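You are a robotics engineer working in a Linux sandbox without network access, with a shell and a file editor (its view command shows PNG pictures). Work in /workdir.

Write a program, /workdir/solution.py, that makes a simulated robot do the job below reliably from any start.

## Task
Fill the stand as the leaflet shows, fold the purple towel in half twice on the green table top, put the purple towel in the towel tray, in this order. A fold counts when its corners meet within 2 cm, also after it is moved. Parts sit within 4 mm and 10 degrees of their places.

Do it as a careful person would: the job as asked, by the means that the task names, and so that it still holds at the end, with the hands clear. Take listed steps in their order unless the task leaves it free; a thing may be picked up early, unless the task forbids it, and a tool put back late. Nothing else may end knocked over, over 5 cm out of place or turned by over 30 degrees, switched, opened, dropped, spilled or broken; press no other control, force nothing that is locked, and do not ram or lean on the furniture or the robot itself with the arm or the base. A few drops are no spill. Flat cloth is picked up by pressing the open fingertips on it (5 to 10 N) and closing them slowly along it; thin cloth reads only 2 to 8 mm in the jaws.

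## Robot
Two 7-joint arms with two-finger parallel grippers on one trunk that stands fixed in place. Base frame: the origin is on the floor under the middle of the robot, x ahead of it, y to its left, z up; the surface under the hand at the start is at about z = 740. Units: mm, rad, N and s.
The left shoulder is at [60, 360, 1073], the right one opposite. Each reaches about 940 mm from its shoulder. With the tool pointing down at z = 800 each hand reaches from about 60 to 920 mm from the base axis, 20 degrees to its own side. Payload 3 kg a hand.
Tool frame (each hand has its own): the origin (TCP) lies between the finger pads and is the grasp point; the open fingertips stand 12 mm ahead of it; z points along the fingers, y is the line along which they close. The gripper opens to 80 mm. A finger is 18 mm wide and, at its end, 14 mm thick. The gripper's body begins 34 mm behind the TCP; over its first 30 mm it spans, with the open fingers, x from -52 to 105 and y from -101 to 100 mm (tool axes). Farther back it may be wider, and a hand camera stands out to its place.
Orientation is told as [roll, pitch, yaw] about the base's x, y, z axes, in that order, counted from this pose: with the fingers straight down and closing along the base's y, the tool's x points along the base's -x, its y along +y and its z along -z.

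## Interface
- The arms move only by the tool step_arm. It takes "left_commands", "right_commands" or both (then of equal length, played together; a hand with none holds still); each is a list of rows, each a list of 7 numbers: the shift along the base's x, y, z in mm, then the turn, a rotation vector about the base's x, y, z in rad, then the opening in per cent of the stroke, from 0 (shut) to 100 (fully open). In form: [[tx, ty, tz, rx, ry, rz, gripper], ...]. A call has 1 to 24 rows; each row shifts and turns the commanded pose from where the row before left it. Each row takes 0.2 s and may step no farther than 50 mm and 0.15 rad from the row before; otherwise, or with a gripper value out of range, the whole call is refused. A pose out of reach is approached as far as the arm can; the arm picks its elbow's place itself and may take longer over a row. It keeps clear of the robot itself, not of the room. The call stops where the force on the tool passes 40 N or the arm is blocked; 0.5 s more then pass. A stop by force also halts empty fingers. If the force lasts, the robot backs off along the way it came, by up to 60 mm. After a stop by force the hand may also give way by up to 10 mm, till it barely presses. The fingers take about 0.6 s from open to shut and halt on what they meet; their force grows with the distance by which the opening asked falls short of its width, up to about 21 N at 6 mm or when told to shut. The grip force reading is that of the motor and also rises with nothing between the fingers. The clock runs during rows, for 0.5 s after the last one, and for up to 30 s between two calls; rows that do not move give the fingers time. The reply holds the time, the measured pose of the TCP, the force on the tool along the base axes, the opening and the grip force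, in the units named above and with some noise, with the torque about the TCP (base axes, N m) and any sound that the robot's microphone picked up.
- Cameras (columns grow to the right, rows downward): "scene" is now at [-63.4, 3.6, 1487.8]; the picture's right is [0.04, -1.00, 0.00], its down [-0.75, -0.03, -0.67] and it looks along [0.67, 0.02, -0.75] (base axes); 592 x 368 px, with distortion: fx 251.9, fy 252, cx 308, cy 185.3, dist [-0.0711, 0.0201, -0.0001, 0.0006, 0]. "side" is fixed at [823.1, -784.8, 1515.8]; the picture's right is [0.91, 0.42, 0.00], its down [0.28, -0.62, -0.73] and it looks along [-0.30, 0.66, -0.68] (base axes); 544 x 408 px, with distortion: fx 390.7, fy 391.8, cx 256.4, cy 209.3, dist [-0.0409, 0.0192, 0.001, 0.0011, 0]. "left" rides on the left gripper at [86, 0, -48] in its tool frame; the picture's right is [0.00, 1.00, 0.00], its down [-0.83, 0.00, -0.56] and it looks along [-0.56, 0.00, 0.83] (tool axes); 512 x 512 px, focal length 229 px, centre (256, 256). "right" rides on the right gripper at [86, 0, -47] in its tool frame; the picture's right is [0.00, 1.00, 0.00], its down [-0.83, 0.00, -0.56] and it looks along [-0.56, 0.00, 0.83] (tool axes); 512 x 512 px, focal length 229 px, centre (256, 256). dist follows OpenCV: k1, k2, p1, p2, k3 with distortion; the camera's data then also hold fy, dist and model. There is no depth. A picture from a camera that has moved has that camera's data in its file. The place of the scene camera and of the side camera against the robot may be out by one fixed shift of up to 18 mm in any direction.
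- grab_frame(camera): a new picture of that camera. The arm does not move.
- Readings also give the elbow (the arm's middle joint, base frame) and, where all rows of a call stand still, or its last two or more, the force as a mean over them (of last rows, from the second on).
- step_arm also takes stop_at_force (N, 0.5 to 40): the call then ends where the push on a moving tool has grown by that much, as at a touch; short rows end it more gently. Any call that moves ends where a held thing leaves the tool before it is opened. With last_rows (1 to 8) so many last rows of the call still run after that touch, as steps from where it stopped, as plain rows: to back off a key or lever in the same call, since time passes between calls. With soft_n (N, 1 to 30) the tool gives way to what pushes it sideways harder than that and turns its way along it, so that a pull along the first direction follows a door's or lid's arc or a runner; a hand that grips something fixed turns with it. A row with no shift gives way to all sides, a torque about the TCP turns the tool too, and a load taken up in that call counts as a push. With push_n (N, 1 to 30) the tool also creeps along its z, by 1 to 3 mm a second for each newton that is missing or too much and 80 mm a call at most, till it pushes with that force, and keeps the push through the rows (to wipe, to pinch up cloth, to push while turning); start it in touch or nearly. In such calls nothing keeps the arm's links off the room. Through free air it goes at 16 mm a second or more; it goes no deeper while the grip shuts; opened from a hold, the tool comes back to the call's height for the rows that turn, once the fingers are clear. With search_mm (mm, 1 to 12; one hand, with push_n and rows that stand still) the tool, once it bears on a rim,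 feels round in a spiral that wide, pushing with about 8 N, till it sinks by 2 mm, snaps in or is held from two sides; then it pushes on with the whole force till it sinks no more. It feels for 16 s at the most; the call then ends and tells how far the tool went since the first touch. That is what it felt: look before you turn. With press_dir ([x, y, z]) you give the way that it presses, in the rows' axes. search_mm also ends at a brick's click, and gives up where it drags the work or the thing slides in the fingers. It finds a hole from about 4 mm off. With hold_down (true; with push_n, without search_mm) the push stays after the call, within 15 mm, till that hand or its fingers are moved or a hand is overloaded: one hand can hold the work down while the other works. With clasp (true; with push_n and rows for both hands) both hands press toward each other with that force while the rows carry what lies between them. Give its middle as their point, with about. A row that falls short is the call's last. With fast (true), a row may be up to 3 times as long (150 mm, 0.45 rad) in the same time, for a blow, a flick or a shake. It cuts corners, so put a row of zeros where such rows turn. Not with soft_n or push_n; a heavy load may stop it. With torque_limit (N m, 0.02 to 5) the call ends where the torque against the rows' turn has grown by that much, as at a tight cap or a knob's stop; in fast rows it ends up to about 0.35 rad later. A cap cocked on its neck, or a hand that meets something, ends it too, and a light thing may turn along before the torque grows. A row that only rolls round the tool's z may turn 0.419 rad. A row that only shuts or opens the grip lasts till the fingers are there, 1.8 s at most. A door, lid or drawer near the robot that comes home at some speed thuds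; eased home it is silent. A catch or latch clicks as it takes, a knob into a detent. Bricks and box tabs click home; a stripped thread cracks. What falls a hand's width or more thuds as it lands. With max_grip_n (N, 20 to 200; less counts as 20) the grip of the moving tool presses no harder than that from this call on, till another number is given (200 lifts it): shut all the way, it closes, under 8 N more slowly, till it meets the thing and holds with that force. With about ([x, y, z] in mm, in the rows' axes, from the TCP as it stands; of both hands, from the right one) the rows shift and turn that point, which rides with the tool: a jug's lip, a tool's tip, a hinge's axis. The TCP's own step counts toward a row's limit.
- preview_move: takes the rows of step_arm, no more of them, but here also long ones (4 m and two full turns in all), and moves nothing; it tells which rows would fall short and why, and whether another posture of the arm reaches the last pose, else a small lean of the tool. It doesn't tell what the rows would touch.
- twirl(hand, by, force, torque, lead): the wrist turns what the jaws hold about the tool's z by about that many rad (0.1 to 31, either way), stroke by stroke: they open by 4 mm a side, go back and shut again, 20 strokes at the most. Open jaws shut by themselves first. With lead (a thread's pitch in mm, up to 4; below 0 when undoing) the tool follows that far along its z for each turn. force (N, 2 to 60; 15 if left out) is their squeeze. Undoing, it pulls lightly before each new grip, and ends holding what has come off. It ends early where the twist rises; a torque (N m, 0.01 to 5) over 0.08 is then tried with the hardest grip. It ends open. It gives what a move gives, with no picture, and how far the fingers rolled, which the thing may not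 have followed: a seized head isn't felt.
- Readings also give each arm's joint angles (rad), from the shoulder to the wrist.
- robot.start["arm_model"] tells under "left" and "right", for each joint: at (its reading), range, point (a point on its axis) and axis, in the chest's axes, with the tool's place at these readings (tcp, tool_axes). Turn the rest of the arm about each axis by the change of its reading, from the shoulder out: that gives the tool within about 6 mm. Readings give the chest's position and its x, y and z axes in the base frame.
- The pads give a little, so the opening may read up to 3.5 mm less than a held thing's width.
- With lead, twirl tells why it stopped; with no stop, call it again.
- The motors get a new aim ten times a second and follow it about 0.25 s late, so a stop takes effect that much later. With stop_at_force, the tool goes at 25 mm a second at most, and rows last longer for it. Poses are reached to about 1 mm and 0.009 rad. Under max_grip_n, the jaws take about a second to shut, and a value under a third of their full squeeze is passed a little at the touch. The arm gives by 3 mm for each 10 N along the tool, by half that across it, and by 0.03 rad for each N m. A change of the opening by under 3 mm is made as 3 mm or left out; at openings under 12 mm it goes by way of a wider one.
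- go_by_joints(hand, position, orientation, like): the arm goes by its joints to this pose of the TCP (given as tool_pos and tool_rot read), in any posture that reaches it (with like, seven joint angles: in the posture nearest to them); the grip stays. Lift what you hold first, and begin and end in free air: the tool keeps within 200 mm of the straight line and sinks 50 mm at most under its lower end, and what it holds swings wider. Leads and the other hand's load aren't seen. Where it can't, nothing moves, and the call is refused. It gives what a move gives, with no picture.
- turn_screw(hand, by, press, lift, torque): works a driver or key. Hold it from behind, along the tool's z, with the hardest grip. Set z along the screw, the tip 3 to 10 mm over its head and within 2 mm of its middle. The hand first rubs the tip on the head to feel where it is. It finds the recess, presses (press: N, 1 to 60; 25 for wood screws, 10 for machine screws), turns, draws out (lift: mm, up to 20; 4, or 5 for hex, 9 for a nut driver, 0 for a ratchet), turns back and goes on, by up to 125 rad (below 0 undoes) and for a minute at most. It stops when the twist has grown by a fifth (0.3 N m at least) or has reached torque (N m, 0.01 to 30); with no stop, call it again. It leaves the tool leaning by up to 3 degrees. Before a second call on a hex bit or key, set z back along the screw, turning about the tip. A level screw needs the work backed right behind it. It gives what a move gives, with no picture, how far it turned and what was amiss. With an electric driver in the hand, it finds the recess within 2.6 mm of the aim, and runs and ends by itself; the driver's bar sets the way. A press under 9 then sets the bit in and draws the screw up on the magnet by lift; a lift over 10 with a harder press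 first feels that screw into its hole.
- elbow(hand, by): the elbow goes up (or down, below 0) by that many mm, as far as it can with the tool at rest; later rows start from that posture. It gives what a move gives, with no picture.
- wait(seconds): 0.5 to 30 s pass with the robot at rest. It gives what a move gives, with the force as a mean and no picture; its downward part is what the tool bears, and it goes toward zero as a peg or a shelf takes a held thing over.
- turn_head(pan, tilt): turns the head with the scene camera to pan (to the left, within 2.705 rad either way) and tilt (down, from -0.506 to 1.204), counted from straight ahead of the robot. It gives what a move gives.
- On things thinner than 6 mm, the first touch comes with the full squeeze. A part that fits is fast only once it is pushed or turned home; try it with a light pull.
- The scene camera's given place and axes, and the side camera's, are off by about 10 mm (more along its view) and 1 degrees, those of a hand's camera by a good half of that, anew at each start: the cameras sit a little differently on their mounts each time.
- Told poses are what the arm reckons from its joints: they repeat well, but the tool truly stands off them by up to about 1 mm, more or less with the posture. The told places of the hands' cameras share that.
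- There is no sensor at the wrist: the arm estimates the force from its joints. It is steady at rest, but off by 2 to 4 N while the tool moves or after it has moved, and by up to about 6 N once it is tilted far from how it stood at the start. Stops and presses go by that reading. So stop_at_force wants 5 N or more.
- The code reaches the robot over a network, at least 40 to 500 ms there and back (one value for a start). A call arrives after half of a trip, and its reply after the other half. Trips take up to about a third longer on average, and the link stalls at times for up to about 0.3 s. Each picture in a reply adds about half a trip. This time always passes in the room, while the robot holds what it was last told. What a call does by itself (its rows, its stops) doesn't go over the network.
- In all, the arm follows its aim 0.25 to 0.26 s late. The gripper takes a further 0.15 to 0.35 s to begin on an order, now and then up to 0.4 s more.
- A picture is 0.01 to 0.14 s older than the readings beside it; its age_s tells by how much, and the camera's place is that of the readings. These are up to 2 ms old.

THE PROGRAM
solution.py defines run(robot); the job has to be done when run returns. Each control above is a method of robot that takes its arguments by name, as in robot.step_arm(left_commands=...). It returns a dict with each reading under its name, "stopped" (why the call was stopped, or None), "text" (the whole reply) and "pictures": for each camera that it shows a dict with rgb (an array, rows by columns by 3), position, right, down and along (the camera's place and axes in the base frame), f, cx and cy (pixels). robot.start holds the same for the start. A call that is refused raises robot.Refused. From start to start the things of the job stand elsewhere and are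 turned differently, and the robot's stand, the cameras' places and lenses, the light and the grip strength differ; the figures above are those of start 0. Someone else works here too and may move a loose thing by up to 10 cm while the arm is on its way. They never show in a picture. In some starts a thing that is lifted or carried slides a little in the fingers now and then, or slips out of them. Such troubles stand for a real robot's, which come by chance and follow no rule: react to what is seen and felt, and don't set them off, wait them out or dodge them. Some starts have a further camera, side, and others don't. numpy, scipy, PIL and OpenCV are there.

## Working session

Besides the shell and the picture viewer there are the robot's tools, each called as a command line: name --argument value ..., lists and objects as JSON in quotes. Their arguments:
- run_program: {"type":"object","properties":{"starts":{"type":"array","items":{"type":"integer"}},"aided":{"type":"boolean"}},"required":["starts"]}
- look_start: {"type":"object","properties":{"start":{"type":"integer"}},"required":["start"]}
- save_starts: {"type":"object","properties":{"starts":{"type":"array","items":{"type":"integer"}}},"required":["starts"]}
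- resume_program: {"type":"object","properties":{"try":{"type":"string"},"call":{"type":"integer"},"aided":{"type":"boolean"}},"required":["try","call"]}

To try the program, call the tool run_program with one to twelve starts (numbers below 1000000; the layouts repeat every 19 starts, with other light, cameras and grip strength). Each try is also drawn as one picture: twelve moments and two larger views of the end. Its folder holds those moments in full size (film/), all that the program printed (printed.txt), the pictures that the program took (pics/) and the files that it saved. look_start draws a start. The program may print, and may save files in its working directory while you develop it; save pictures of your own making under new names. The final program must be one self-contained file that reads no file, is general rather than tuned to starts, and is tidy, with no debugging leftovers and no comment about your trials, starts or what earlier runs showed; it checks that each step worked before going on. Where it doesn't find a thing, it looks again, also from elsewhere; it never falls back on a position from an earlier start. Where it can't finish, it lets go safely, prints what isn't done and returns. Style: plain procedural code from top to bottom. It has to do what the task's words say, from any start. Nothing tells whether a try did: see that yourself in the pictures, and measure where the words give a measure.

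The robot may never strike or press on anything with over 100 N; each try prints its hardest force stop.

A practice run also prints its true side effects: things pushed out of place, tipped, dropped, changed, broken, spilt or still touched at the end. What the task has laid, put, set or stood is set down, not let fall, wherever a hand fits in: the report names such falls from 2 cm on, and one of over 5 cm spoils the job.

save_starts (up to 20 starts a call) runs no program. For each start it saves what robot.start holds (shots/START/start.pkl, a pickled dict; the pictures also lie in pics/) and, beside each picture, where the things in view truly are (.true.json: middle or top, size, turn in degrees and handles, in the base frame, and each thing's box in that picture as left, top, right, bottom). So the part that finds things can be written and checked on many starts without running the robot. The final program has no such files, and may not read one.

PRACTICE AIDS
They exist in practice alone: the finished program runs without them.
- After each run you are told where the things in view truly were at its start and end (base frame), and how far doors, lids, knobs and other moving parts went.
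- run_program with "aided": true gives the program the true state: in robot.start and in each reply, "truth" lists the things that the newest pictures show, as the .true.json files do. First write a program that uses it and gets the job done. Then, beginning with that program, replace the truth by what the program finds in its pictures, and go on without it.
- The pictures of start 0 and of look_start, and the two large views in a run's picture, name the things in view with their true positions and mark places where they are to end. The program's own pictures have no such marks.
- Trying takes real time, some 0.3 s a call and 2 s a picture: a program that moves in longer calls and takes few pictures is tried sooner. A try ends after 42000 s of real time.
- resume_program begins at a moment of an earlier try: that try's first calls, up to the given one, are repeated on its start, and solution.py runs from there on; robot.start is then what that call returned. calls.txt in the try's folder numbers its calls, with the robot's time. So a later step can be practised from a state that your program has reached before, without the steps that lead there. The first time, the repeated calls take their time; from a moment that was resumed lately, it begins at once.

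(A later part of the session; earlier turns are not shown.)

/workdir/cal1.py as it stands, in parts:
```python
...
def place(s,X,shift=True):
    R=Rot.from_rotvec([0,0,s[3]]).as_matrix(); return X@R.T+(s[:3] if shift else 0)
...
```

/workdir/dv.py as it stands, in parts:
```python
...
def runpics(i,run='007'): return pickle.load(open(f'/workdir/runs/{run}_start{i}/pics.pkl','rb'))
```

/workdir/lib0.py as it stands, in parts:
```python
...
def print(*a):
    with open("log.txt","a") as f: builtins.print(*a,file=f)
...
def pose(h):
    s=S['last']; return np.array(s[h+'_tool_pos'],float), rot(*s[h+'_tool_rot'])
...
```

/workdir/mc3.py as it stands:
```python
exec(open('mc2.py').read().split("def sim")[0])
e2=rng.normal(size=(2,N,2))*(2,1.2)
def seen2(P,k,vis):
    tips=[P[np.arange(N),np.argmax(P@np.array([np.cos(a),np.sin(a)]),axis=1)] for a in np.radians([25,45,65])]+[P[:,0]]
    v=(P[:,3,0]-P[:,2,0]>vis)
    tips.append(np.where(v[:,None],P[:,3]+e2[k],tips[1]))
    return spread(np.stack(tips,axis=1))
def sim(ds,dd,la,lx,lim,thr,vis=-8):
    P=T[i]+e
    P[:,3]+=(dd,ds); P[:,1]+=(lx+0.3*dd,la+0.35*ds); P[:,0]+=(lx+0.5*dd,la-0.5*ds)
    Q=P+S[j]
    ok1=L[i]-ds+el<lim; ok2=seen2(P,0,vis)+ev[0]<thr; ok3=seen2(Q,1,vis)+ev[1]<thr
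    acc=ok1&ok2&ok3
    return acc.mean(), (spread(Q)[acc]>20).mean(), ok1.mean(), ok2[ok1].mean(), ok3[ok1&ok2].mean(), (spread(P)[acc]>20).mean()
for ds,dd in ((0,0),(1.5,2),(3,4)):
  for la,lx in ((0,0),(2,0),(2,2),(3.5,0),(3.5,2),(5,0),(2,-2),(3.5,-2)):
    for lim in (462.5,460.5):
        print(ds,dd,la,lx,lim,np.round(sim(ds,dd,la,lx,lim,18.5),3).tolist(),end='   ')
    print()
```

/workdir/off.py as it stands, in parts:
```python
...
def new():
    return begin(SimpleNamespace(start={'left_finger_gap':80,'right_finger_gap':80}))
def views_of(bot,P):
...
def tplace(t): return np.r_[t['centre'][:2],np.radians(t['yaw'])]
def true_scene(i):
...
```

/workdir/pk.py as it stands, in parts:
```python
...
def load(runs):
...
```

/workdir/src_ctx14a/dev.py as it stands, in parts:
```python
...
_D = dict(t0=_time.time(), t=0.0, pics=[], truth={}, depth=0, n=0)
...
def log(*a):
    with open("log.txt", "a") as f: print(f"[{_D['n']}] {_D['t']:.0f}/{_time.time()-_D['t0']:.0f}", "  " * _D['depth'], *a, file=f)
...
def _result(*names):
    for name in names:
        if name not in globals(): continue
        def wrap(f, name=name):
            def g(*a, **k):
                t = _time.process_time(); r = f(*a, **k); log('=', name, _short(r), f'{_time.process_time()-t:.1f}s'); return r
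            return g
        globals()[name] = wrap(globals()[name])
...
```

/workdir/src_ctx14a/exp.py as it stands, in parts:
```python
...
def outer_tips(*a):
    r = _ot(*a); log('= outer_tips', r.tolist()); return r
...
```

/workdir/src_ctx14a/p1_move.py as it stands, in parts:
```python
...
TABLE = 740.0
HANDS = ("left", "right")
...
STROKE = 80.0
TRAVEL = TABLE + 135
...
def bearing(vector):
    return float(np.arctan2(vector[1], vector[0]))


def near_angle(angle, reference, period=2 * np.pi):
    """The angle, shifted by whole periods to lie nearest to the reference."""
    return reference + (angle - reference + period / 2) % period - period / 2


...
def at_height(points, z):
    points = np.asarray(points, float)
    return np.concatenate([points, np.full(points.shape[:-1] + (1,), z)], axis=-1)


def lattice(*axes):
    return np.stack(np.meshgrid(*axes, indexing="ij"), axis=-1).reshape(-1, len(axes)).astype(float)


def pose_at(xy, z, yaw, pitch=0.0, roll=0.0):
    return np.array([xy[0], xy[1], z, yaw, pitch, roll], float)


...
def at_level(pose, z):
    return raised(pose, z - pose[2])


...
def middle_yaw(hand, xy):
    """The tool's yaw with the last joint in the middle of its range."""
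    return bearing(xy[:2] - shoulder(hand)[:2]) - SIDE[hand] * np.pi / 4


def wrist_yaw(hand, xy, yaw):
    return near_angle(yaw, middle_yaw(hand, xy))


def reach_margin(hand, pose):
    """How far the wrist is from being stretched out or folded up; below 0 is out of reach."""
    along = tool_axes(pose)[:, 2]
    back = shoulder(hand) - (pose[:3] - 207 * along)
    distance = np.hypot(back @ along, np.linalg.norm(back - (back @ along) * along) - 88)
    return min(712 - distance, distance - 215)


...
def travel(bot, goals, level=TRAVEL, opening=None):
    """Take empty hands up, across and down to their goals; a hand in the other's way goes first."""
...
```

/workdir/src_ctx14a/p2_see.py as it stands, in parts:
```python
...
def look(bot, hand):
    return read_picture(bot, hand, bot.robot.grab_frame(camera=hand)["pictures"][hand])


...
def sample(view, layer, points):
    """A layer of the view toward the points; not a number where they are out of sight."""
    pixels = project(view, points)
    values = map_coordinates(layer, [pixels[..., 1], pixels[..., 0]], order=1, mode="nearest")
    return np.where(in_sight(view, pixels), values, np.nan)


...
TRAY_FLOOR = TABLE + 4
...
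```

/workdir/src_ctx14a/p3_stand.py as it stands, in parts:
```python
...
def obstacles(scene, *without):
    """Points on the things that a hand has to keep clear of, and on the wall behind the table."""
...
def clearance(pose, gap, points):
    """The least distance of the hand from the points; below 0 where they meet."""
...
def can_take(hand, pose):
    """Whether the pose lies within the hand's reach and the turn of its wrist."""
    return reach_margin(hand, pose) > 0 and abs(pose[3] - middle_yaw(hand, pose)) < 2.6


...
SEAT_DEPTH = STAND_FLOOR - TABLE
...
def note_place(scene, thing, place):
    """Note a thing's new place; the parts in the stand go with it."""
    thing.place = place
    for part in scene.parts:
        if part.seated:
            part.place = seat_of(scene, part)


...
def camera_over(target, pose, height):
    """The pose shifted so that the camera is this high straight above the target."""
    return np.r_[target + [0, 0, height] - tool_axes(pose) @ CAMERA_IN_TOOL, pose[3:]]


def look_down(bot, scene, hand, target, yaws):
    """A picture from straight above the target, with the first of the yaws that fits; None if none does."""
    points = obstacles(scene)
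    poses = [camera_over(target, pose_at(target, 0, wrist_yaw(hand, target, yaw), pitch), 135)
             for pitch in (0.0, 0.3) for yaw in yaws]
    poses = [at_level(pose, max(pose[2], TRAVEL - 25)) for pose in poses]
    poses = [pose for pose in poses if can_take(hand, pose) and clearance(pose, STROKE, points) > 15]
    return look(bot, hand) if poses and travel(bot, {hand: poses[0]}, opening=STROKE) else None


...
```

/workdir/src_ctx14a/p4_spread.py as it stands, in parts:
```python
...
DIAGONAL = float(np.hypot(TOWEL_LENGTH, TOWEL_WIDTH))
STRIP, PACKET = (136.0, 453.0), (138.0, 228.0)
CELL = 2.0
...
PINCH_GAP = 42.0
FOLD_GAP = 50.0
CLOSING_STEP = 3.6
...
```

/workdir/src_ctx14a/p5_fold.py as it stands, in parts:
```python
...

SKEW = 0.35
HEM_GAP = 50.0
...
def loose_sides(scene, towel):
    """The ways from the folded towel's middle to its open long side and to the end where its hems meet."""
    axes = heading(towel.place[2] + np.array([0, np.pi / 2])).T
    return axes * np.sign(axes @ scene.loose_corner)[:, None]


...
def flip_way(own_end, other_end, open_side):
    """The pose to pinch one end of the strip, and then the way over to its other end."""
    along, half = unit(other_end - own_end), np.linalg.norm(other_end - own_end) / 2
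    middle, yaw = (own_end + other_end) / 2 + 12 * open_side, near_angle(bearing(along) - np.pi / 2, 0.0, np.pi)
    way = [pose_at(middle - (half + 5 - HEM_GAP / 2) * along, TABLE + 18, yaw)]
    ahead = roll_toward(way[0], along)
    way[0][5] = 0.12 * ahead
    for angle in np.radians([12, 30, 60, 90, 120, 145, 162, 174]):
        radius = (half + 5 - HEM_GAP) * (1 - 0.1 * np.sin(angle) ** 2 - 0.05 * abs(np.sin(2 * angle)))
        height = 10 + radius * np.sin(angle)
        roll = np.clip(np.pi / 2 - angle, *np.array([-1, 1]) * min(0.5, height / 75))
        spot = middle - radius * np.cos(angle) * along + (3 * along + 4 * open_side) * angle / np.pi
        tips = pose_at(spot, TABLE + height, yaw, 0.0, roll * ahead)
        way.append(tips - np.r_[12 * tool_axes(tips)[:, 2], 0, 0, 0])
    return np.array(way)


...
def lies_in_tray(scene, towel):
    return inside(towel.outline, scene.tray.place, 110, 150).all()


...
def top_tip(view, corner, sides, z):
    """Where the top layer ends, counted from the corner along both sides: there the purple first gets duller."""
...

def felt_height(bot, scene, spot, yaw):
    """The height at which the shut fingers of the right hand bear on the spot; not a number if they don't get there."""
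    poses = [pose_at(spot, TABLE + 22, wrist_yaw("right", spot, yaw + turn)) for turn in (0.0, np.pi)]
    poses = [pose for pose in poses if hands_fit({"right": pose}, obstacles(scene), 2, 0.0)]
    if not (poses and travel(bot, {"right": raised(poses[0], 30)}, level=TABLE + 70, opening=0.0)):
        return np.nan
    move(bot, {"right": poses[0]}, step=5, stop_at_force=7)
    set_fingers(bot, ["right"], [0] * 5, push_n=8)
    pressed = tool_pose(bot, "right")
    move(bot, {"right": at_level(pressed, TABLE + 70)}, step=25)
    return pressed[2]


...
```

```bash
cd /workdir && cat > th.py <<'E'
from off import *
import os
def cases():
    if os.path.exists('th.pkl'): return pickle.load(open('th.pkl','rb'))
    out=[]
    for f in sorted(glob.glob('runs/049_start*')+glob.glob('runs/050_start*')):
        run,st=f[5:8],int(f.split('start')[1]); P=runpics(st,run); bot,scene=new()
        for h in HANDS:
            first=[p for p in P if p['hand']==h][0]; views_of(bot,[first])
        for i,p in enumerate(P):
            if p.get('tag')=='above' and 'corner' in p:
                t=[t for t in p['truth'] if t['name']=='purple towel']
                if not t: continue
                C=np.array(t[0]['own_corners'],float); C=C[np.argsort(-C[:,2],kind='stable')]
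                v=views_of(bot,[p])[0]; a=views_of(bot,[P[i-1]])[0] if P[i-1].get('tag')=='aslant' else None
                out.append(dict(name=f'{run}:{st}',above=v,aslant=a,corner=p['corner'],sides=p['sides'],floor=TRAY_FLOOR if p['intray'] else TABLE,true=(C[:,:2]-p['corner'])@p['sides'].T))
    pickle.dump(out,open('th.pkl','wb')); return out
def first_tooth(view, corner, sides, z, step=2.5):
    steps=np.arange(-34,28,0.5)
    spots=lattice(steps,steps)
    cloth=(sample(view, view.tone[..., :2].min(axis=2), at_height(corner + spots @ sides, z)) > 0.2).reshape(len(steps),-1)
    edge=np.where(cloth,steps[:,None],steps[0]).max(axis=0)
    at=np.argmax(edge[:-5]-edge[5:]>step)
    return np.array([edge[at],steps[at+4]])
if __name__=='__main__':
    K=cases(); print(len(K))
    for k in K:
        t=k['true']; m=pdist(t).max()
        if m>32: continue
        o=outer_tips(k['above'],k['corner'],k['sides'],k['floor']+10)
        top=top_tip(k['aslant'],k['corner'],k['sides'],k['floor']+25) if k['aslant'] else o[1]
        a=first_tooth(k['above'],k['corner'],k['sides'],k['floor']+10); b=first_tooth(k['above'],k['corner'],k['sides'][::-1],k['floor']+10)[::-1]
        err=lambda p:(lambda d:(int(np.linalg.norm(d,axis=1).argmin()),d[np.linalg.norm(d,axis=1).argmin()]))(p-t)
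        print(k['name'],int(k['floor']-740),'true %.1f old %.1f new %.1f'%(m,pdist(np.vstack([o,top])).max(),pdist(np.vstack([o[1],a,b,top])).max()),*err(a),*err(b),t.round().astype(int).tolist())
E
python3 th.py
```

```text
52
049:106 0 true 19.7 old 11.0 new 11.7 2 [0.6 0. ] 2 [ 0.6 -0.5] [[-7, -4], [4, 3], [2, 4], [-13, -8]]
049:106 4 true 19.1 old 14.6 new 15.2 3 [0.5 1.2] 3 [0.5 1.2] [[-10, -6], [2, 1], [-4, -12], [1, 6]]
049:109 0 true 20.2 old 21.3 new 21.7 2 [-0.1 -0.2] 2 [-0.1 -0.2] [[-5, -15], [1, -3], [3, 3], [-12, -6]]
049:109 4 true 22.6 old 24.2 new 24.6 2 [-0.6  0.8] 2 [-0.6  0.8] [[-8, -16], [0, 0], [0, 5], [-7, -12]]
049:110 0 true 29.7 old 28.7 new 29.0 2 [ 0.1 -0.2] 2 [ 0.1 -0.2] [[-17, -16], [-1, 2], [5, 4], [-11, -3]]
049:114 4 true 30.2 old 32.2 new 30.1 1 [ 1.4 -1. ] 2 [ 1.7 -0.9] [[-19, -9], [4, -11], [-14, 13], [-1, -10]]
049:115 0 true 15.8 old 16.5 new 16.2 1 [-1.2  0.3] 1 [-0.7  0.3] [[3, -11], [1, 5], [0, 2], [-4, -2]]
049:115 4 true 18.2 old 17.1 new 17.1 1 [0.2 0.2] 1 [0.2 0.2] [[5, -13], [2, 5], [-2, 4], [1, -10]]
049:119 0 true 13.5 old 13.6 new 14.2 2 [0.1 1.3] 1 [ 0.4 -0.1] [[-3, -11], [-1, 2], [7, -3], [-6, -5]]
049:119 4 true 17.1 old 15.6 new 16.3 2 [-0.8  1.1] 2 [-0.8  1.1] [[-6, -9], [-1, 1], [6, 3], [4, -14]]
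049:121 0 true 28.2 old 18.7 new 19.3 1 [0.6 0.8] 0 [-0.7  0.9] [[-9, 4], [8, -2], [2, -20], [-12, 5]]
050:200 0 true 15.3 old 17.0 new 16.3 2 [-0.8  2.3] 2 [-0.8  1.8] [[5, -12], [7, 4], [10, 2], [-3, -6]]
050:200 4 true 17.3 old 17.2 new 16.9 1 [ 0.2 -0.5] 1 [ 0.2 -0.5] [[5, -16], [2, 2], [4, 0], [-2, -11]]
050:201 0 true 12.2 old 11.9 new 7.5 1 [-0.1  1.8] 1 [-0.1  1.3] [[4, -7], [5, 0], [-1, 4], [-7, -3]]
050:201 4 true 14.9 old 15.7 new 15.1 1 [-0.6  0.9] 2 [-0.4  0.3] [[3, -1], [7, 3], [-4, 12], [0, -3]]
050:202 0 true 17.1 old 15.0 new 15.7 1 [ 0.2 -0.5] 1 [ 0.2 -0.5] [[-6, -13], [0, 2], [1, 3], [-13, -4]]
050:202 4 true 20.2 old 19.2 new 19.8 2 [ 1.1 -1.7] 2 [ 1.1 -1.7] [[-9, -13], [2, 0], [1, 4], [-1, -14]]
050:202 0 true 16.3 old 15.4 new 15.7 2 [ 0.6 -1.7] 2 [ 0.6 -1.7] [[-8, -11], [-4, 4], [-2, 4], [-17, 0]]
050:202 0 true 21.9 old 21.6 new 22.0 2 [ 0.9 -2.3] 2 [ 0.9 -2.3] [[-11, -13], [-2, 2], [2, 5], [-14, -2]]
050:202 4 true 22.4 old 22.7 new 23.0 2 [ 1.  -0.5] 2 [ 1.  -0.5] [[-8, -16], [-1, 0], [5, 2], [-3, -12]]
050:203 0 true 12.6 old 12.4 new 12.8 1 [0.1 0.4] 1 [0.1 0.4] [[-3, -8], [1, 4], [1, 4], [-6, -2]]
050:203 4 true 15.3 old 13.5 new 13.6 2 [1.4 0.1] 2 [1.9 0.1] [[0, -6], [3, 5], [0, 9], [-1, -5]]
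050:204 0 true 25.3 old 23.6 new 24.0 2 [ 0.2 -0.7] 2 [ 0.2 -0.7] [[-4, -18], [4, 2], [5, 6], [-8, -4]]
050:204 0 true 24.7 old 23.6 new 24.0 2 [ 0.3 -0.9] 2 [ 0.8 -0.9] [[-3, -18], [7, -3], [4, 6], [-9, -5]]
050:204 0 true 18.4 old 13.5 new 13.5 3 [ 0.8 -1.6] 3 [ 0.8 -1.6] [[4, -9], [5, -3], [-10, -5], [4, 7]]
050:204 4 true 20.2 old 19.2 new 19.2 1 [ 0.  -0.9] 3 [0.5 0.3] [[1, -11], [3, -7], [-12, -8], [-4, 8]]
050:204 0 true 23.4 old 16.8 new 16.4 1 [0.5 0.2] 1 [0.5 0.2] [[-9, 3], [8, 1], [1, 3], [-11, -13]]
050:204 4 true 27.6 old 19.0 new 18.5 1 [-0.   0.6] 1 [-0.   0.6] [[-17, 2], [4, 0], [-6, 0], [-1, -20]]
050:205 0 true 16.6 old 16.2 new 16.6 2 [-1.6  0.8] 2 [-1.6  0.8] [[0, -12], [4, -2], [8, 2], [-1, -4]]
050:205 4 true 14.3 old 13.7 new 14.3 2 [-0.8  1. ] 2 [-0.8  1. ] [[-2, -3], [4, 3], [7, 8], [5, -5]]
050:206 0 true 20.1 old 20.6 new 20.8 2 [-0.6  0.1] 2 [-0.6  0.1] [[-4, -15], [5, 1], [7, 3], [-6, -7]]
050:206 0 true 21.6 old 22.5 new 23.5 3 [0.2 0.2] 3 [ 0.2 -0.3] [[-7, -15], [3, -1], [-6, -6], [7, 2]]
050:206 0 true 13.6 old 9.3 new 10.1 2 [-0.9  0.2] 2 [-0.9  0.2] [[3, -3], [9, 2], [8, 5], [0, -6]]
050:206 4 true 17.0 old 13.1 new 13.2 2 [-0.4 -0.4] 2 [-0.4 -0.4] [[1, -3], [5, 5], [4, 10], [4, -7]]
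050:207 0 true 18.4 old 19.5 new 19.9 2 [ 0.6 -0.2] 2 [ 0.6 -0.2] [[-3, -13], [2, 2], [7, 2], [-4, -4]]
050:207 0 true 16.3 old 14.3 new 14.6 2 [ 1.3 -1. ] 2 [ 1.3 -1. ] [[0, -6], [6, 3], [6, 6], [-6, -5]]
050:207 4 true 18.0 old 15.5 new 16.2 2 [0.  0.7] 2 [0.  0.7] [[-3, -6], [1, 3], [3, 7], [4, -11]]
050:208 0 true 20.6 old 17.1 new 17.3 1 [-0.5  0.8] 1 [-0.5  0.8] [[6, -11], [7, 6], [-2, 1], [-1, -13]]
050:208 4 true 26.9 old 12.0 new 12.0 1 [0.3 0.4] 1 [0.3 0.4] [[3, -7], [2, 7], [-8, 4], [6, -19]]
050:209 0 true 12.6 old 8.3 new 7.2 1 [-0.7 -0.5] 2 [-0.9 -0.9] [[-2, -3], [6, 0], [0, 4], [3, -8]]
050:209 4 true 22.0 old 10.5 new 9.4 1 [ 0.  -1.2] 2 [-0.2 -1.7] [[-5, 1], [4, 3], [-3, 9], [5, -12]]
050:210 0 true 28.2 old 25.9 new 25.1 3 [-0.7 -0.3] 2 [ 0.9 -0.9] [[-1, -10], [6, -14], [-12, 8], [6, -11]]
050:210 0 true 17.5 old 13.5 new 13.6 1 [ 1.4 -0.8] 1 [ 1.4 -0.8] [[5, -11], [5, 3], [5, 4], [-6, 2]]
050:210 4 true 20.0 old 18.4 new 18.4 2 [ 0.9 -1. ] 2 [ 0.9 -1. ] [[1, -16], [-2, 0], [-2, 4], [-10, -6]]
050:211 0 true 12.5 old 11.0 new 11.2 2 [-0.3  1.4] 2 [-0.3  1.4] [[2, -5], [6, 4], [10, 3], [-2, -3]]
050:211 4 true 14.9 old 11.7 new 12.2 2 [-0.7  1.3] 2 [-0.7  1.3] [[-4, -2], [-1, 7], [5, 8], [-2, -5]]
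```

```bash
cd /workdir && cat > tp.py <<'E'
from off import *
import re
for f in sorted(glob.glob('runs/049_start*')+glob.glob('runs/050_start*')):
    run,st=f[5:8],int(f.split('start')[1]); P=runpics(st,run); tray=None; tw=None
    for i,p in enumerate(P):
        for t in p['truth'] or []:
            if t['name']=='towel tray' and 'centre' in t: tray=t
        if p.get('tag')=='above' and 'corner' in p:
            c,s=p['corner'],p['sides']
            if p['intray']: print(run,st,'tray',np.round(tray['centre'][:2]),'corner rel tray',(c-tray['centre'][:2])@s.T,'open',s[0].round(2),'turn',round(float(np.degrees(near_angle(bearing(s[0])-np.radians(tray['yaw']),0,np.pi/2))),1))
            else: print(run,st,'   table',c,'open',s[0].round(2),'hem',s[1].round(2))
E
python3 tp.py | sort -k3,3 | cut -c1-120; grep -m1 "> spread_towel" runs/050_start20[0-4]/log.txt
```

```text
049 103    table [555.8 216.7] open [ 1. -0.] hem [0. 1.]
049 106    table [392.7 -99.6] open [ 0.8 -0.6] hem [-0.6 -0.8]
049 109    table [548.6 216.7] open [1.  0.1] hem [-0.1  1. ]
049 110    table [538.8 219.1] open [1.  0.1] hem [-0.1  1. ]
049 111    table [554.5 218.4] open [1. 0.] hem [-0.  1.]
049 114    table [572.5 190.6] open [1.  0.1] hem [-0.1  1. ]
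049 115    table [581.4 225.9] open [0.9 0.5] hem [-0.5  0.9]
049 119    table [573.5 192.4] open [1.  0.1] hem [-0.1  1. ]
049 121    table [376.6 224.7] open [0.8 0.6] hem [-0.6  0.8]
050 200    table [398.8 259.5] open [0.9 0.5] hem [-0.5  0.9]
050 201    table [395.9 -97. ] open [ 0.8 -0.6] hem [-0.6 -0.8]
050 202    table [509.2 193. ] open [1.  0.2] hem [-0.2  1. ]
050 202    table [515.4 184. ] open [1.  0.2] hem [-0.2  1. ]
050 202    table [516.5 182.2] open [1.  0.2] hem [-0.2  1. ]
050 203    table [500.8 229.8] open [1.  0.1] hem [-0.1  1. ]
050 204    table [533.8 223.2] open [1.  0.1] hem [-0.1  1. ]
050 204    table [537.2 218.9] open [1.  0.1] hem [-0.1  1. ]
050 204    table [540.4 219.2] open [1. 0.] hem [-0.  1.]
050 204    table [542.  226.3] open [1.  0.1] hem [-0.1  1. ]
050 205    table [535.1 218.3] open [1.  0.1] hem [-0.1  1. ]
050 206    table [534.4 219.2] open [1.  0.1] hem [-0.1  1. ]
050 206    table [535.9 219.7] open [1.  0.1] hem [-0.1  1. ]
050 206    table [536.6 221.7] open [1.  0.1] hem [-0.1  1. ]
050 207    table [518.6 209.7] open [1.  0.1] hem [-0.1  1. ]
050 207    table [519.3 213.4] open [1.  0.1] hem [-0.1  1. ]
050 208    table [541.8 205.4] open [1.  0.1] hem [-0.1  1. ]
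050 209    table [552.3 207.6] open [1.  0.1] hem [-0.1  1. ]
050 210    table [619.3 -89.8] open [1.  0.3] hem [ 0.3 -1. ]
050 210    table [627.2 -72.4] open [0.9 0.3] hem [ 0.3 -0.9]
050 211    table [568.4 193.8] open [1.  0.1] hem [-0.1  1. ]
049 103 tray [ 556. -452.] corner rel tray [ 77.1 114.8] open [ 0.2 -1. ] turn 4.0
049 106 tray [ 466. -246.] corner rel tray [ 81.6 114.2] open [-0.2 -1. ] turn -12.1
049 109 tray [ 512. -415.] corner rel tray [ 77.9 119.9] open [-0.2  1. ] turn 6.2
049 111 tray [ 613. -491.] corner rel tray [ 79.  115.1] open [ 0. -1.] turn 6.0
049 114 tray [ 656. -424.] corner rel tray [ 76.  119.4] open [ 0.3 -0.9] turn 6.6
049 115 tray [ 429. -271.] corner rel tray [ 75.  113.6] open [0.2 1. ] turn 10.0
049 119 tray [ 668. -394.] corner rel tray [ 78.7 113.9] open [ 0.6 -0.8] turn 11.7
049 121 tray [ 498. -409.] corner rel tray [ 80.1 116.1] open [-0.4  0.9] turn 3.9
050 200 tray [ 478. -371.] corner rel tray [ 78.9 115. ] open [-0.  1.] turn 10.1
050 201 tray [ 466. -246.] corner rel tray [71.9 98.3] open [-0.1 -1. ] turn -8.5
050 202 tray [ 561. -456.] corner rel tray [ 74.1 121.7] open [ 0.2 -1. ] turn 8.4
050 202 tray [ 561. -456.] corner rel tray [ 75.7 111.1] open [ 0.2 -1. ] turn 10.2
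050 203 tray [ 449. -499.] corner rel tray [ 68.9 115.9] open [0.2 1. ] turn 4.5
050 204 tray [ 512. -415.] corner rel tray [ 73.1 117.7] open [-0.1  1. ] turn 3.0
050 204 tray [ 512. -415.] corner rel tray [ 75.4 117.1] open [-0.1  1. ] turn 3.0
050 205 tray [ 613. -576.] corner rel tray [ 72.5 110.6] open [ 0.4 -0.9] turn 6.9
050 206 tray [ 613. -491.] corner rel tray [ 71.6 116.9] open [ 0.1 -1. ] turn 7.8
050 207 tray [ 544. -424.] corner rel tray [ 70.9 114.6] open [0.1 1. ] turn 6.1
050 208 tray [ 698. -479.] corner rel tray [ 75.1 109.3] open [-0.2 -1. ] turn 3.0
050 209 tray [ 656. -424.] corner rel tray [ 68.5 115.6] open [ 0.3 -1. ] turn 4.0
050 210 tray [ 429. -271.] corner rel tray [ 75.8 121.3] open [-0.5 -0.9] turn -3.8
050 211 tray [ 603. -534.] corner rel tray [ 74.7 121.7] open [-0.4 -0.9] turn 5.2
runs/050_start200/log.txt:[120] 188/517  > spread_towel  
runs/050_start201/log.txt:[137] 243/646  > spread_towel  
runs/050_start202/log.txt:[114] 170/446  > spread_towel  
runs/050_start203/log.txt:[114] 167/438  > spread_towel  
runs/050_start204/log.txt:[135] 194/506  > spread_towel  
```

```bash
cd /workdir && cat > lv.py <<'E'
from off import *
from types import SimpleNamespace
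def low_poses(corner, open_side, floor, turns=(0,0.45,-0.45,0.8,-0.8), pitches=(-0.55,-0.4)):
    eye=at_height(corner+112*open_side, floor+58)
    return [(t,p,camera_over(eye,pose_at(eye,0,wrist_yaw('right',eye,bearing(-open_side)+t),p),0)) for t in turns for p in pitches]
for f in sorted(glob.glob('runs/049_start*')+glob.glob('runs/050_start*')):
    run,st=f[5:8],int(f.split('start')[1]); P=runpics(st,run); bot,scene=true_scene(st%19)
    for part in scene.parts: part.seated=True; part.lift=SEAT_DEPTH
    note_place(scene,scene.stand,scene.stand.place)
    for i,p in enumerate(P):
        for t in p['truth'] or []:
            if t['name']=='towel tray' and 'centre' in t: scene.tray.place=tplace(t)
        if p.get('tag')=='above' and 'corner' in p and p['intray']:
            c,s=p['corner'],p['sides']; pts=obstacles(scene)
            print(run,st,c.round(),s[0].round(1),' | '.join(f"{t} {pi} r{reach_margin('right',q):.0f} w{abs(q[3]-middle_yaw('right',q)):.1f} c{clearance(q,STROKE,pts):.0f}" for t,pi,q in low_poses(c,s[0],TRAY_FLOOR,pitches=(-0.55,))))
E
python3 lv.py
```

```text
049 103 [ 684. -503.] [ 0.2 -1. ] 0 -0.55 r92 w1.2 c28 | 0.45 -0.55 r85 w1.7 c27 | -0.45 -0.55 r97 w0.8 c35 | 0.8 -0.55 r81 w2.1 c35 | -0.8 -0.55 r99 w0.4 c26
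049 106 [ 340. -308.] [-0.2 -1. ] 0 -0.55 r-15 w0.5 c34 | 0.45 -0.55 r-14 w0.9 c30 | -0.45 -0.55 r-9 w0.1 c27 | 0.8 -0.55 r-11 w1.3 c28 | -0.8 -0.55 r-1 w0.2 c40
049 109 [ 381. -357.] [-0.2  1. ] 0 -0.55 r36 w2.2 c32 | 0.45 -0.55 r38 w1.8 c27 | -0.45 -0.55 r39 w2.7 c31 | 0.8 -0.55 r44 w1.5 c36 | -0.8 -0.55 r44 w3.1 c27
049 111 [ 731. -566.] [ 0. -1.] 0 -0.55 r43 w1.1 c30 | 0.45 -0.55 r36 w1.6 c27 | -0.45 -0.55 r48 w0.7 c33 | 0.8 -0.55 r31 w2.0 c35 | -0.8 -0.55 r48 w0.3 c26
049 114 [ 794. -455.] [ 0.3 -0.9] 0 -0.55 r-10 w1.3 c32 | 0.45 -0.55 r-17 w1.8 c26 | -0.45 -0.55 r-4 w0.8 c31 | 0.8 -0.55 r-21 w2.2 c38 | -0.8 -0.55 r-2 w0.5 c28
049 115 [ 335. -172.] [0.2 1. ] 0 -0.55 r141 w3.1 c31 | 0.45 -0.55 r134 w2.7 c26 | -0.45 -0.55 r145 w2.5 c32 | 0.8 -0.55 r131 w2.3 c42 | -0.8 -0.55 r144 w2.1 c27
049 119 [ 806. -384.] [ 0.6 -0.8] 0 -0.55 r-40 w1.5 c33 | 0.45 -0.55 r-46 w2.0 c26 | -0.45 -0.55 r-33 w1.0 c30 | 0.8 -0.55 r-48 w2.4 c41 | -0.8 -0.55 r-29 w0.7 c28
049 121 [ 359. -385.] [-0.4  0.9] 0 -0.55 r-19 w1.9 c29 | 0.45 -0.55 r-10 w1.5 c28 | -0.45 -0.55 r-21 w2.3 c34 | 0.8 -0.55 r-1 w1.2 c33 | -0.8 -0.55 r-19 w2.7 c26
050 200 [ 362. -294.] [-0.  1.] 0 -0.55 r62 w2.6 c32 | 0.45 -0.55 r59 w2.1 c26 | -0.45 -0.55 r67 w3.2 c31 | 0.8 -0.55 r61 w1.8 c40 | -0.8 -0.55 r71 w2.7 c27
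050 201 [ 361. -308.] [-0.1 -1. ] 0 -0.55 r10 w0.6 c26 | 0.45 -0.55 r12 w1.0 c44 | -0.45 -0.55 r14 w0.2 c26 | 0.8 -0.55 r16 w1.4 c26 | -0.8 -0.55 r22 w0.1 c41
050 202 [ 686. -507.] [ 0.2 -1. ] 0 -0.55 r89 w1.2 c30 | 0.45 -0.55 r82 w1.7 c26 | -0.45 -0.55 r95 w0.8 c33 | 0.8 -0.55 r78 w2.1 c42 | -0.8 -0.55 r96 w0.4 c27
050 202 [ 694. -507.] [ 0.2 -1. ] 0 -0.55 r85 w1.2 c35 | 0.45 -0.55 r77 w1.7 c26 | -0.45 -0.55 r90 w0.8 c29 | 0.8 -0.55 r73 w2.1 c41 | -0.8 -0.55 r91 w0.4 c29
050 203 [ 351. -407.] [0.2 1. ] 0 -0.55 r35 w2.5 c29 | 0.45 -0.55 r34 w2.0 c26 | -0.45 -0.55 r40 w3.3 c34 | 0.8 -0.55 r38 w1.7 c40 | -0.8 -0.55 r43 w2.9 c26
050 204 [ 388. -352.] [-0.1  1. ] 0 -0.55 r50 w2.3 c29 | 0.45 -0.55 r51 w1.9 c27 | -0.45 -0.55 r54 w2.8 c35 | 0.8 -0.55 r56 w1.6 c35 | -0.8 -0.55 r58 w3.1 c26
050 204 [ 387. -355.] [-0.1  1. ] 0 -0.55 r48 w2.3 c29 | 0.45 -0.55 r50 w1.9 c26 | -0.45 -0.55 r53 w2.8 c34 | 0.8 -0.55 r55 w1.6 c36 | -0.8 -0.55 r57 w3.1 c26
050 205 [ 744. -595.] [ 0.4 -0.9] 0 -0.55 r-22 w1.6 c28 | 0.45 -0.55 r-28 w2.1 c26 | -0.45 -0.55 r-15 w1.1 c36 | 0.8 -0.55 r-29 w2.5 c40 | -0.8 -0.55 r-11 w0.7 c26
050 206 [ 734. -555.] [ 0.1 -1. ] 0 -0.55 r41 w1.2 c31 | 0.45 -0.55 r34 w1.6 c26 | -0.45 -0.55 r46 w0.7 c32 | 0.8 -0.55 r30 w2.0 c40 | -0.8 -0.55 r47 w0.4 c27
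050 207 [ 433. -347.] [0.1 1. ] 0 -0.55 r110 w2.5 c29 | 0.45 -0.55 r108 w2.0 c26 | -0.45 -0.55 r115 w3.3 c34 | 0.8 -0.55 r111 w1.7 c41 | -0.8 -0.55 r119 w2.9 c26
050 208 [ 791. -574.] [-0.2 -1. ] 0 -0.55 r13 w0.9 c26 | 0.45 -0.55 r6 w1.4 c27 | -0.45 -0.55 r15 w0.5 c40 | 0.8 -0.55 r0 w1.7 c35 | -0.8 -0.55 r13 w0.1 c26
050 209 [ 787. -456.] [ 0.3 -1. ] 0 -0.55 r2 w1.2 c28 | 0.45 -0.55 r-5 w1.7 c26 | -0.45 -0.55 r8 w0.8 c35 | 0.8 -0.55 r-9 w2.1 c40 | -0.8 -0.55 r9 w0.4 c26
050 210 [ 287. -284.] [-0.5 -0.9] 0 -0.55 r-85 w0.0 c31 | 0.45 -0.55 r-95 w0.4 c31 | -0.45 -0.55 r-69 w0.3 c27 | 0.8 -0.55 r-98 w0.7 c27 | -0.8 -0.55 r-57 w0.5 c36
050 211 [ 688. -649.] [-0.4 -0.9] 0 -0.55 r86 w0.9 c32 | 0.45 -0.55 r80 w1.3 c26 | -0.45 -0.55 r88 w0.4 c31 | 0.8 -0.55 r75 w1.7 c38 | -0.8 -0.55 r86 w0.1 c28
```

```bash
cd /workdir && python3 - <<'E'
s=open('lv.py').read()
s=s.replace(s[s.index('def low_poses'):s.index('for f in sorted')],'''def low_poses(corner, sides, floor):
    out=[]
    for back in (40,80,130):
      ray=np.array([112,-back])@sides; eye=at_height(corner+ray,floor+58)
      out.append((back,max(((reach_margin('right',q) if abs(q[3]-middle_yaw('right',q))<2.6 else -999,t) for t in (0,.45,-.45) for q in [camera_over(eye,pose_at(eye,0,wrist_yaw('right',eye,bearing(-ray)+t),-0.55),0)]))))
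    return out
''')
s=s[:s.index('            print(run')]+"            print(run,st,c.round(),s[0].round(1),[(b,round(r),t) for b,(r,t) in low_poses(c,s,TRAY_FLOOR)])\n"
open('lv2.py','w').write(s)
E
python3 lv2.py
```

```text
049 103 [ 684. -503.] [ 0.2 -1. ] [(40, 131, -0.45), (80, 163, 0), (130, 201, 0)]
049 106 [ 340. -308.] [-0.2 -1. ] [(40, 27, 0.45), (80, 70, 0.45), (130, 121, 0.45)]
049 109 [ 381. -357.] [-0.2  1. ] [(40, 73, 0.45), (80, 113, 0.45), (130, 174, -0.45)]
049 111 [ 731. -566.] [ 0. -1.] [(40, 83, -0.45), (80, 118, 0), (130, 160, 0)]
049 114 [ 794. -455.] [ 0.3 -0.9] [(40, 30, -0.45), (80, 61, 0), (130, 100, 0)]
049 115 [ 335. -172.] [0.2 1. ] [(40, 167, -0.45), (80, 192, 0), (130, 226, 0)]
049 119 [ 806. -384.] [ 0.6 -0.8] [(40, -3, -0.45), (80, 24, -0.45), (130, 54, -0.45)]
049 121 [ 359. -385.] [-0.4  0.9] [(40, 18, 0.45), (80, 56, 0), (130, 103, 0.45)]
050 200 [ 362. -294.] [-0.  1.] [(40, 94, 0.45), (80, 142, -0.45), (130, 188, -0.45)]
050 201 [ 361. -308.] [-0.1 -1. ] [(40, 55, 0.45), (80, 97, 0.45), (130, 148, 0.45)]
050 202 [ 686. -507.] [ 0.2 -1. ] [(40, 128, -0.45), (80, 160, 0), (130, 198, 0)]
050 202 [ 694. -507.] [ 0.2 -1. ] [(40, 124, -0.45), (80, 156, 0), (130, 196, 0)]
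050 203 [ 351. -407.] [0.2 1. ] [(40, 69, 0.45), (80, 118, -0.45), (130, 166, -0.45)]
050 204 [ 388. -352.] [-0.1  1. ] [(40, 87, 0.45), (80, 126, 0.45), (130, 187, -0.45)]
050 204 [ 387. -355.] [-0.1  1. ] [(40, 85, 0.45), (80, 125, 0.45), (130, 186, -0.45)]
050 205 [ 744. -595.] [ 0.4 -0.9] [(40, 14, -0.45), (80, 39, -0.45), (130, 66, -0.45)]
050 206 [ 734. -555.] [ 0.1 -1. ] [(40, 81, -0.45), (80, 116, 0), (130, 157, 0)]
050 207 [ 433. -347.] [0.1 1. ] [(40, 145, 0.45), (80, 196, -0.45), (130, 244, -0.45)]
050 208 [ 791. -574.] [-0.2 -1. ] [(40, 53, 0), (80, 91, 0), (130, 139, 0.45)]
050 209 [ 787. -456.] [ 0.3 -1. ] [(40, 42, -0.45), (80, 74, 0), (130, 114, 0)]
050 210 [ 287. -284.] [-0.5 -0.9] [(40, -55, -0.45), (80, -25, 0.45), (130, 25, 0.45)]
050 211 [ 688. -649.] [-0.4 -0.9] [(40, 127, 0), (80, 165, 0.45), (130, 213, 0.45)]
```

```bash
cd /workdir && sed -n '/^SKEW\|^HEM_GAP\|^FOLD_GAP/p' runs/034_start50/solution.py; sed -n '/^def flip_way/,/^def flip_fits/p;/^def fold_lengthwise/,/^def fold_crosswise/p' runs/034_start50/solution.py | head -70; tail -22 runs/034_start50/solution.py; python3 - <<'E'
from pk import *
np.set_printoptions(precision=1,suppress=True,linewidth=200)
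for d in load(['034']):
    t=d['table']; L=d['SL']; o=d['order']; s2=np.abs(L[o[1]])-np.abs(L[o[0]])
    print(d['name'],d['g2'],'len',round(d['strip'][1]),'stripB2-A2',s2,'B2-A2',t[1]-t[0],'B1-A1',t[2]-t[3],'B2-B1',t[1]-t[2])
E
```

```text
FOLD_GAP = 48.0
SKEW = 0.25
HEM_GAP = 50.0
SKEW = (0.25, 0.45)[_K % 2]
def flip_way(own_end, other_end, crease_side):
    """The pose to pinch one end of the strip, and then the way over to its other end."""
    along, half = unit(other_end - own_end), np.linalg.norm(other_end - own_end) / 2
    middle, yaw = (own_end + other_end) / 2 - 12 * crease_side, near_angle(bearing(along) - np.pi / 2, 0.0, np.pi)
    way = [pose_at(middle - (half + 5 - HEM_GAP / 2) * along, TABLE + 18, yaw)]
    ahead = roll_toward(way[0], along)
    way[0][5] = 0.12 * ahead
    for angle in np.radians([12, 30, 60, 90, 120, 145, 162, 174]):
        radius = (half + 5 - HEM_GAP) * (1 - 0.1 * np.sin(angle) ** 2 - 0.05 * abs(np.sin(2 * angle)))
        height = 10 + radius * np.sin(angle)
        roll = np.clip(np.pi / 2 - angle, *np.array([-1, 1]) * min(0.5, height / 75))
        tips = pose_at(middle + (FLIP_BEYOND * angle / np.pi - radius * np.cos(angle)) * along, TABLE + height,
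                       yaw, 0.0, roll * ahead)
        way.append(tips - np.r_[12 * tool_axes(tips)[:, 2], 0, 0, 0])
    return np.array(way)


def flip_fits(hand, way, points, room):
def fold_lengthwise(bot, scene, towel):
    """Lift the towel by the middles of its short hems, so that its halves hang side by side, and lay it down.

    The hands pinch a little askew. That shifts the upper half toward the end that will stay on the table,
    which makes up for its shorter way round the inside of the next fold.
    """
    hems = hem_poses(scene, towel)
    span = np.linalg.norm(hems["left"][:2] - hems["right"][:2]) + 2
    mat = choose_mat(scene, *STRIP, STRIP[1], lambda mat, points: (
        lay_fits(strip_ways(mat, -1, span, 1.1), points, PINCH_GAP) and flipping_hand(mat, points)))
    scene.flipper = flipping_hand(mat, obstacles(scene))
    options = (({hand: pose - [0, 0, 0, lead * SIDE[scene.flipper] * SKEW, 0, 0] for hand, pose in hems.items()},
                strip_ways(mat, lead, span, roll)) for roll in (1.1, 0.8, 0.4) for lead in (-1, 1))
    plan = choose_lay(bot, scene, options, PINCH_GAP)
    if plan:
        pinch(bot, plan[0], FOLD_GAP)
        lay_layers(bot, scene, plan[1], PINCH_GAP)
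    return bool(plan)


def fold_crosswise(bot, scene, strip):
def begin(robot):
    bot, scene = _begin(robot); _D['bot'], _D['scene'] = bot, scene; return bot, scene
_run = run
def run(robot):
    try: (globals().get('dev_run') or _run)(_Proxy(robot))
    except Exception: log(_tb.format_exc()); print(_tb.format_exc()[-600:])
    finally:
        log('mount', _D['bot'].mount_error if 'bot' in _D else '')
        _pickle.dump(_D['pics'], open('pics.pkl', 'wb'))

_CAP = 900
_K = {38: 0, 39: 1, 40: 2, 43: 3, 45: 0, 46: 1, 47: 2, 48: 3, 49: 0, 50: 1, 53: 3, 55: 2}.get(_START, 0)
SKEW = (0.25, 0.45)[_K % 2]
LAST_HEIGHT, LAST_ROLL = ((45.0, 0.5), (62.0, 0.75))[_K // 2]
def snap(bot, *cameras):
    for c in cameras: bot.robot.grab_frame(camera=c)
    _towel()
_release, _pinch = release, pinch
def release(bot, hands, *a, **k):
    snap(bot, list(hands)[-1], 'scene'); return _release(bot, hands, *a, **k)
def pinch(bot, poses, *a, **k):
    _pinch(bot, poses, *a, **k); snap(bot, list(poses)[-1])
034:39 (10.2, 6.7) len 454 stripB2-A2 [ 0.2 -3.2] B2-A2 [-3.9 15.1] B1-A1 [8.4 3.8] B2-B1 [-9.   4.3]
034:40 (7.6, 6.8) len 456 stripB2-A2 [ 3.1 -4.9] B2-A2 [4.5 7.7] B1-A1 [1.4 5.9] B2-B1 [-1.2 -2.9]
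034:45 (8.4, 7.2) len 457 stripB2-A2 [ 4.1 -5.7] B2-A2 [ 4.5 15.9] B1-A1 [7.4 5.5] B2-B1 [-11.6   3.4]
034:46 (10.2, 5.0) len 458 stripB2-A2 [ 8. -7.] B2-A2 [6.2 3.6] B1-A1 [-2.4 10.2] B2-B1 [3.1 1.8]
034:47 (6.6, 4.6) len 461 stripB2-A2 [ 12.6 -15.5] B2-A2 [13.5 11.5] B1-A1 [-12.1  16.6] B2-B1 [ 4.  -0.5]
034:49 (10.9, 8.2) len 457 stripB2-A2 [ 7.5 -4.2] B2-A2 [ 4.1 13.7] B1-A1 [3.8 7. ] B2-B1 [-6.2  1.1]
034:50 (8.9, 7.4) len 457 stripB2-A2 [ 3.8 -3.3] B2-A2 [ 3.1 11.6] B1-A1 [9.3 3.7] B2-B1 [-8.2  0.1]
034:53 (7.2, 6.6) len 461 stripB2-A2 [ 5.2 -8.9] B2-A2 [5.3 6.7] B1-A1 [6.4 8.7] B2-B1 [-1.  -0.9]
```

```bash
cd /workdir && python3 - <<'E'
import re
def sub(f,a,b):
    s=open(f).read(); assert s.count(a)==1,(f,a,s.count(a)); open(f,'w').write(s.replace(a,b))
sub('src/p4_spread.py','FOLD_GAP = 50.0','FOLD_GAP = 48.0')
sub('src/p4_spread.py','STRIP, PACKET = (136.0, 453.0)','STRIP, PACKET = (136.0, 452.0)')
sub('src/p5_fold.py','SKEW = 0.35','SKEW = 0.22')
sub('src/p5_fold.py','(3 * along + 4 * open_side)','(4.5 * along + 4 * open_side)')
sub('src/p3_stand.py','''def look_down(bot, scene, hand, target, yaws):
    """A picture from straight above the target, with the first of the yaws that fits; None if none does."""
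    points = obstacles(scene)
    poses = [camera_over(target, pose_at(target, 0, wrist_yaw(hand, target, yaw), pitch), 135)
             for pitch in (0.0, 0.3) for yaw in yaws]
    poses = [at_level(pose, max(pose[2], TRAVEL - 25)) for pose in poses]
    poses = [pose for pose in poses if can_take(hand, pose) and clearance(pose, STROKE, points) > 15]
    return look(bot, hand) if poses and travel(bot, {hand: poses[0]}, opening=STROKE) else None
''','''def look_from(bot, scene, hand, poses):
    """A picture from the first of the poses that fits; None if none does."""
    points = obstacles(scene)
    poses = [pose for pose in poses if can_take(hand, pose) and clearance(pose, STROKE, points) > 15]
    return look(bot, hand) if poses and travel(bot, {hand: poses[0]}, opening=STROKE) else None


def look_down(bot, scene, hand, target, yaws):
    """A picture from straight above the target, with the first of the yaws that fits; None if none does."""
    poses = [camera_over(target, pose_at(target, 0, wrist_yaw(hand, target, yaw), pitch), 135)
             for pitch in (0.0, 0.3) for yaw in yaws]
    return look_from(bot, scene, hand, [at_level(pose, max(pose[2], TRAVEL - 25)) for pose in poses])
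''')
sub('src/p5_fold.py','''def felt_height(''','''def low_poses(corner, sides, floor):
    """Poses of the right hand whose camera looks at the corner from low down beside the open side."""
    poses = []
    for back, turn in product((40, 80, 130), (0.0, 0.55, -0.55)):
        eye = at_height(corner + (112, -back) @ sides, floor + 58)
        yaw = wrist_yaw("right", eye, bearing(corner - eye[:2]) + turn)
        poses.append(camera_over(eye, pose_at(eye, 0, yaw, -0.55), 0))
    return poses


def bottom_tip(view, corner, sides, z):
    """Where the outline of the open side first steps inward, counted from the corner: there the lowest layer ends."""
    steps = np.arange(-34, 28, 0.5)
    cloth = sample(view, view.tone[..., :2].min(axis=2), at_height(corner + lattice(steps, steps) @ sides, z)) > 0.2
    edge = np.where(cloth.reshape(len(steps), -1), steps[:, None], steps[0]).max(axis=0)
    first = np.argmax(edge[:-5] - edge[5:] > 2.5)
    return np.array([edge[first], steps[first + 4]])


def felt_height(''')
E
cat > src/exp.py <<'E'

_CAP = 1000
SKEW = (0.15, 0.24)[_START % 2]
def _true_local(corner, sides):
    t = _D['truth'].get('purple towel')
    if not t: return ''
    C = np.array(t['own_corners'], float); C = C[np.argsort(-C[:, 2], kind='stable')]
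    return f"{((C[:, :2] - corner) @ sides.T).round().astype(int).tolist()} z {(C[:, 2] - TABLE).astype(int).tolist()} MAX {pdist(C[:, :2]).max():.1f}"
_result('top_tip', 'felt_height', 'bottom_tip')
_cm, _ot, _ld = corners_meet, outer_tips, look_down
def outer_tips(*a):
    r = _ot(*a); log('= outer_tips', r.tolist()); return r
def look_down(bot, scene, hand, target, yaws):
    v = _ld(bot, scene, hand, target, yaws)
    if hand == 'right':
        if v: _D['pics'][-1].update(tag='aslant' if len(yaws) == 5 else 'above', **_D['cinfo'])
        else: log('   NO SHOT', len(yaws))
    return v
def corners_meet(bot, scene, packet):
    sides = loose_sides(scene, packet); corner = packet.place[:2] + (packet.size / 2 - 4) @ sides; intray = lies_in_tray(scene, packet)
    _D['cinfo'] = dict(corner=corner, sides=sides, intray=intray)
    log('   CHECK', int(intray), _true_local(corner, sides))
    r = _cm(bot, scene, packet); log('   VERDICT', r, _true_local(corner, sides))
    floor = TRAY_FLOOR if intray else TABLE
    poses = low_poses(corner, sides, floor)
    for k in range(3 if intray else 1):
        v = look_from(bot, scene, 'right', poses[3 * k:3 * k + 3] if intray else poses)
        if v:
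            _D['pics'][-1].update(tag='low', back=k, **_D['cinfo']); bottom_tip(v, corner, sides, floor + 3); log('   LOW', k, _true_local(corner, sides))
        else: log('   NO LOW', k)
    if intray and _D['t'] > _CAP - 330: raise RuntimeError('time cap')
    return not intray
E
./build.sh src/dev.py src/exp.py && cat t22.py | head -40
```

```text
1962 solution.py
exec(open('/workdir/fake.py').read())
F=Fake(); bot,scene=restore(_Proxy(F)); bot.table_tone={'left':np.array([-.15,-.18,4.97]),'right':np.array([-.13,-.2,4.93])}
F.k=48; F.held=4; t=spread_towel(bot,scene); print(fold_lengthwise(bot,scene,t),scene.loose_corner)
F.k=53; t=see_towel(bot,scene,TABLE+7); print(folds_shown(t),fold_crosswise(bot,scene,t),scene.loose_corner)
F.k=58; t=see_towel(bot,scene,TABLE+12); F.held=0; print(corners_meet(bot,scene,t)); F.held=12; print(carry_to_tray(bot,scene,t),scene.loose_corner)
F.k=64; F.held=0; t=see_towel(bot,scene,TABLE+16); print(folds_shown(t),lies_in_tray(scene,t),corners_meet(bot,scene,t),_D['t'])
```

```bash
cd /workdir && python3 - <<'E'
s=open('src/exp.py').read()
s=s.replace("_CAP = 1000\n","")
s=s.replace("    floor = TRAY_FLOOR if intray else TABLE\n","    if not _D['truth']: return r\n    globals()['_CAP'] = 1000\n    floor = TRAY_FLOOR if intray else TABLE\n")
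s+='''_sp = spread_towel
def spread_towel(*a):
    if _D['truth']: globals()['_CAP'] = 1000
    return _sp(*a)
'''
open('src/exp.py','w').write(s)
E
./build.sh src/dev.py src/exp.py && python3 t22.py 2>&1 | tail -8; sed -n 1,40p fake.py; tail -12 log.txt | cut -c1-200
```

```text
1967 solution.py
True [ 0.91 -0.42]
1 False [ 0.91 -0.42]
True
True [0.61 0.79]
2 True False 121.20000000000118
# a kinematic stand-in for the robot, to exercise code paths offline
import sys,os,pickle,numpy as np
from scipy.spatial.transform import Rotation as Rn
os.makedirs('/tmp/999_start50',exist_ok=True)
S=pickle.load(open('/workdir/shots/12/start.pkl','rb')); P=pickle.load(open('/workdir/runs/034_start50/pics.pkl','rb'))
src=open('/workdir/solution.py').read(); os.chdir('/tmp/999_start50'); open('log.txt','w'); exec(src); exec(open('/workdir/src/state.py').read())
class Fake:
    Refused=type('Refused',(Exception,),{})
    def __init__(s): s.start=dict(S); s.r=dict(S); s.k=58; s.held=8.0; s.yaw={'left':0.,'right':0.}
    def step_arm(s,**k):
        r=dict(s.r)
        for h in HANDS:
            rows=k.get(h+'_commands') or []; assert len(rows)<=24
            for row in rows:
                assert np.linalg.norm(row[:3])<=50 and np.linalg.norm(row[3:6])<=.15 and 0<=row[6]<=100,row
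                r[h+'_tool_pos']=list(np.array(r[h+'_tool_pos'])+row[:3]); r[h+'_tool_rot']=list((Rn.from_rotvec(row[3:6])*Rn.from_euler('xyz',r[h+'_tool_rot'])).as_euler('xyz'))
                s.yaw[h]=near_angle(r[h+'_tool_rot'][2],s.yaw[h]); r[h+'_finger_gap']=max(row[6]*.8,s.held); r['t']+=.2
            j=list(r[h+'_joint angles']); j[6]=SIDE[h]*(s.yaw[h]-middle_yaw(h,np.array(r[h+'_tool_pos'])))-np.pi/4; r[h+'_joint angles']=j
        r['stopped']=None; r['text']=''; s.r=r; return r
    def preview_move(s,**k): return dict(text='ok')
    def grab_frame(s,camera):
        p=[p for p in P[s.k:s.k+2] if p['hand']==camera][0]; return dict(s.r,pictures={camera:p['pic']},truth=p['truth'])
tail: cannot open 'log.txt' for reading: No such file or directory
```

```bash
cd /workdir
grep -c "low" /tmp/999_start50/log.txt
```

```text
0
```

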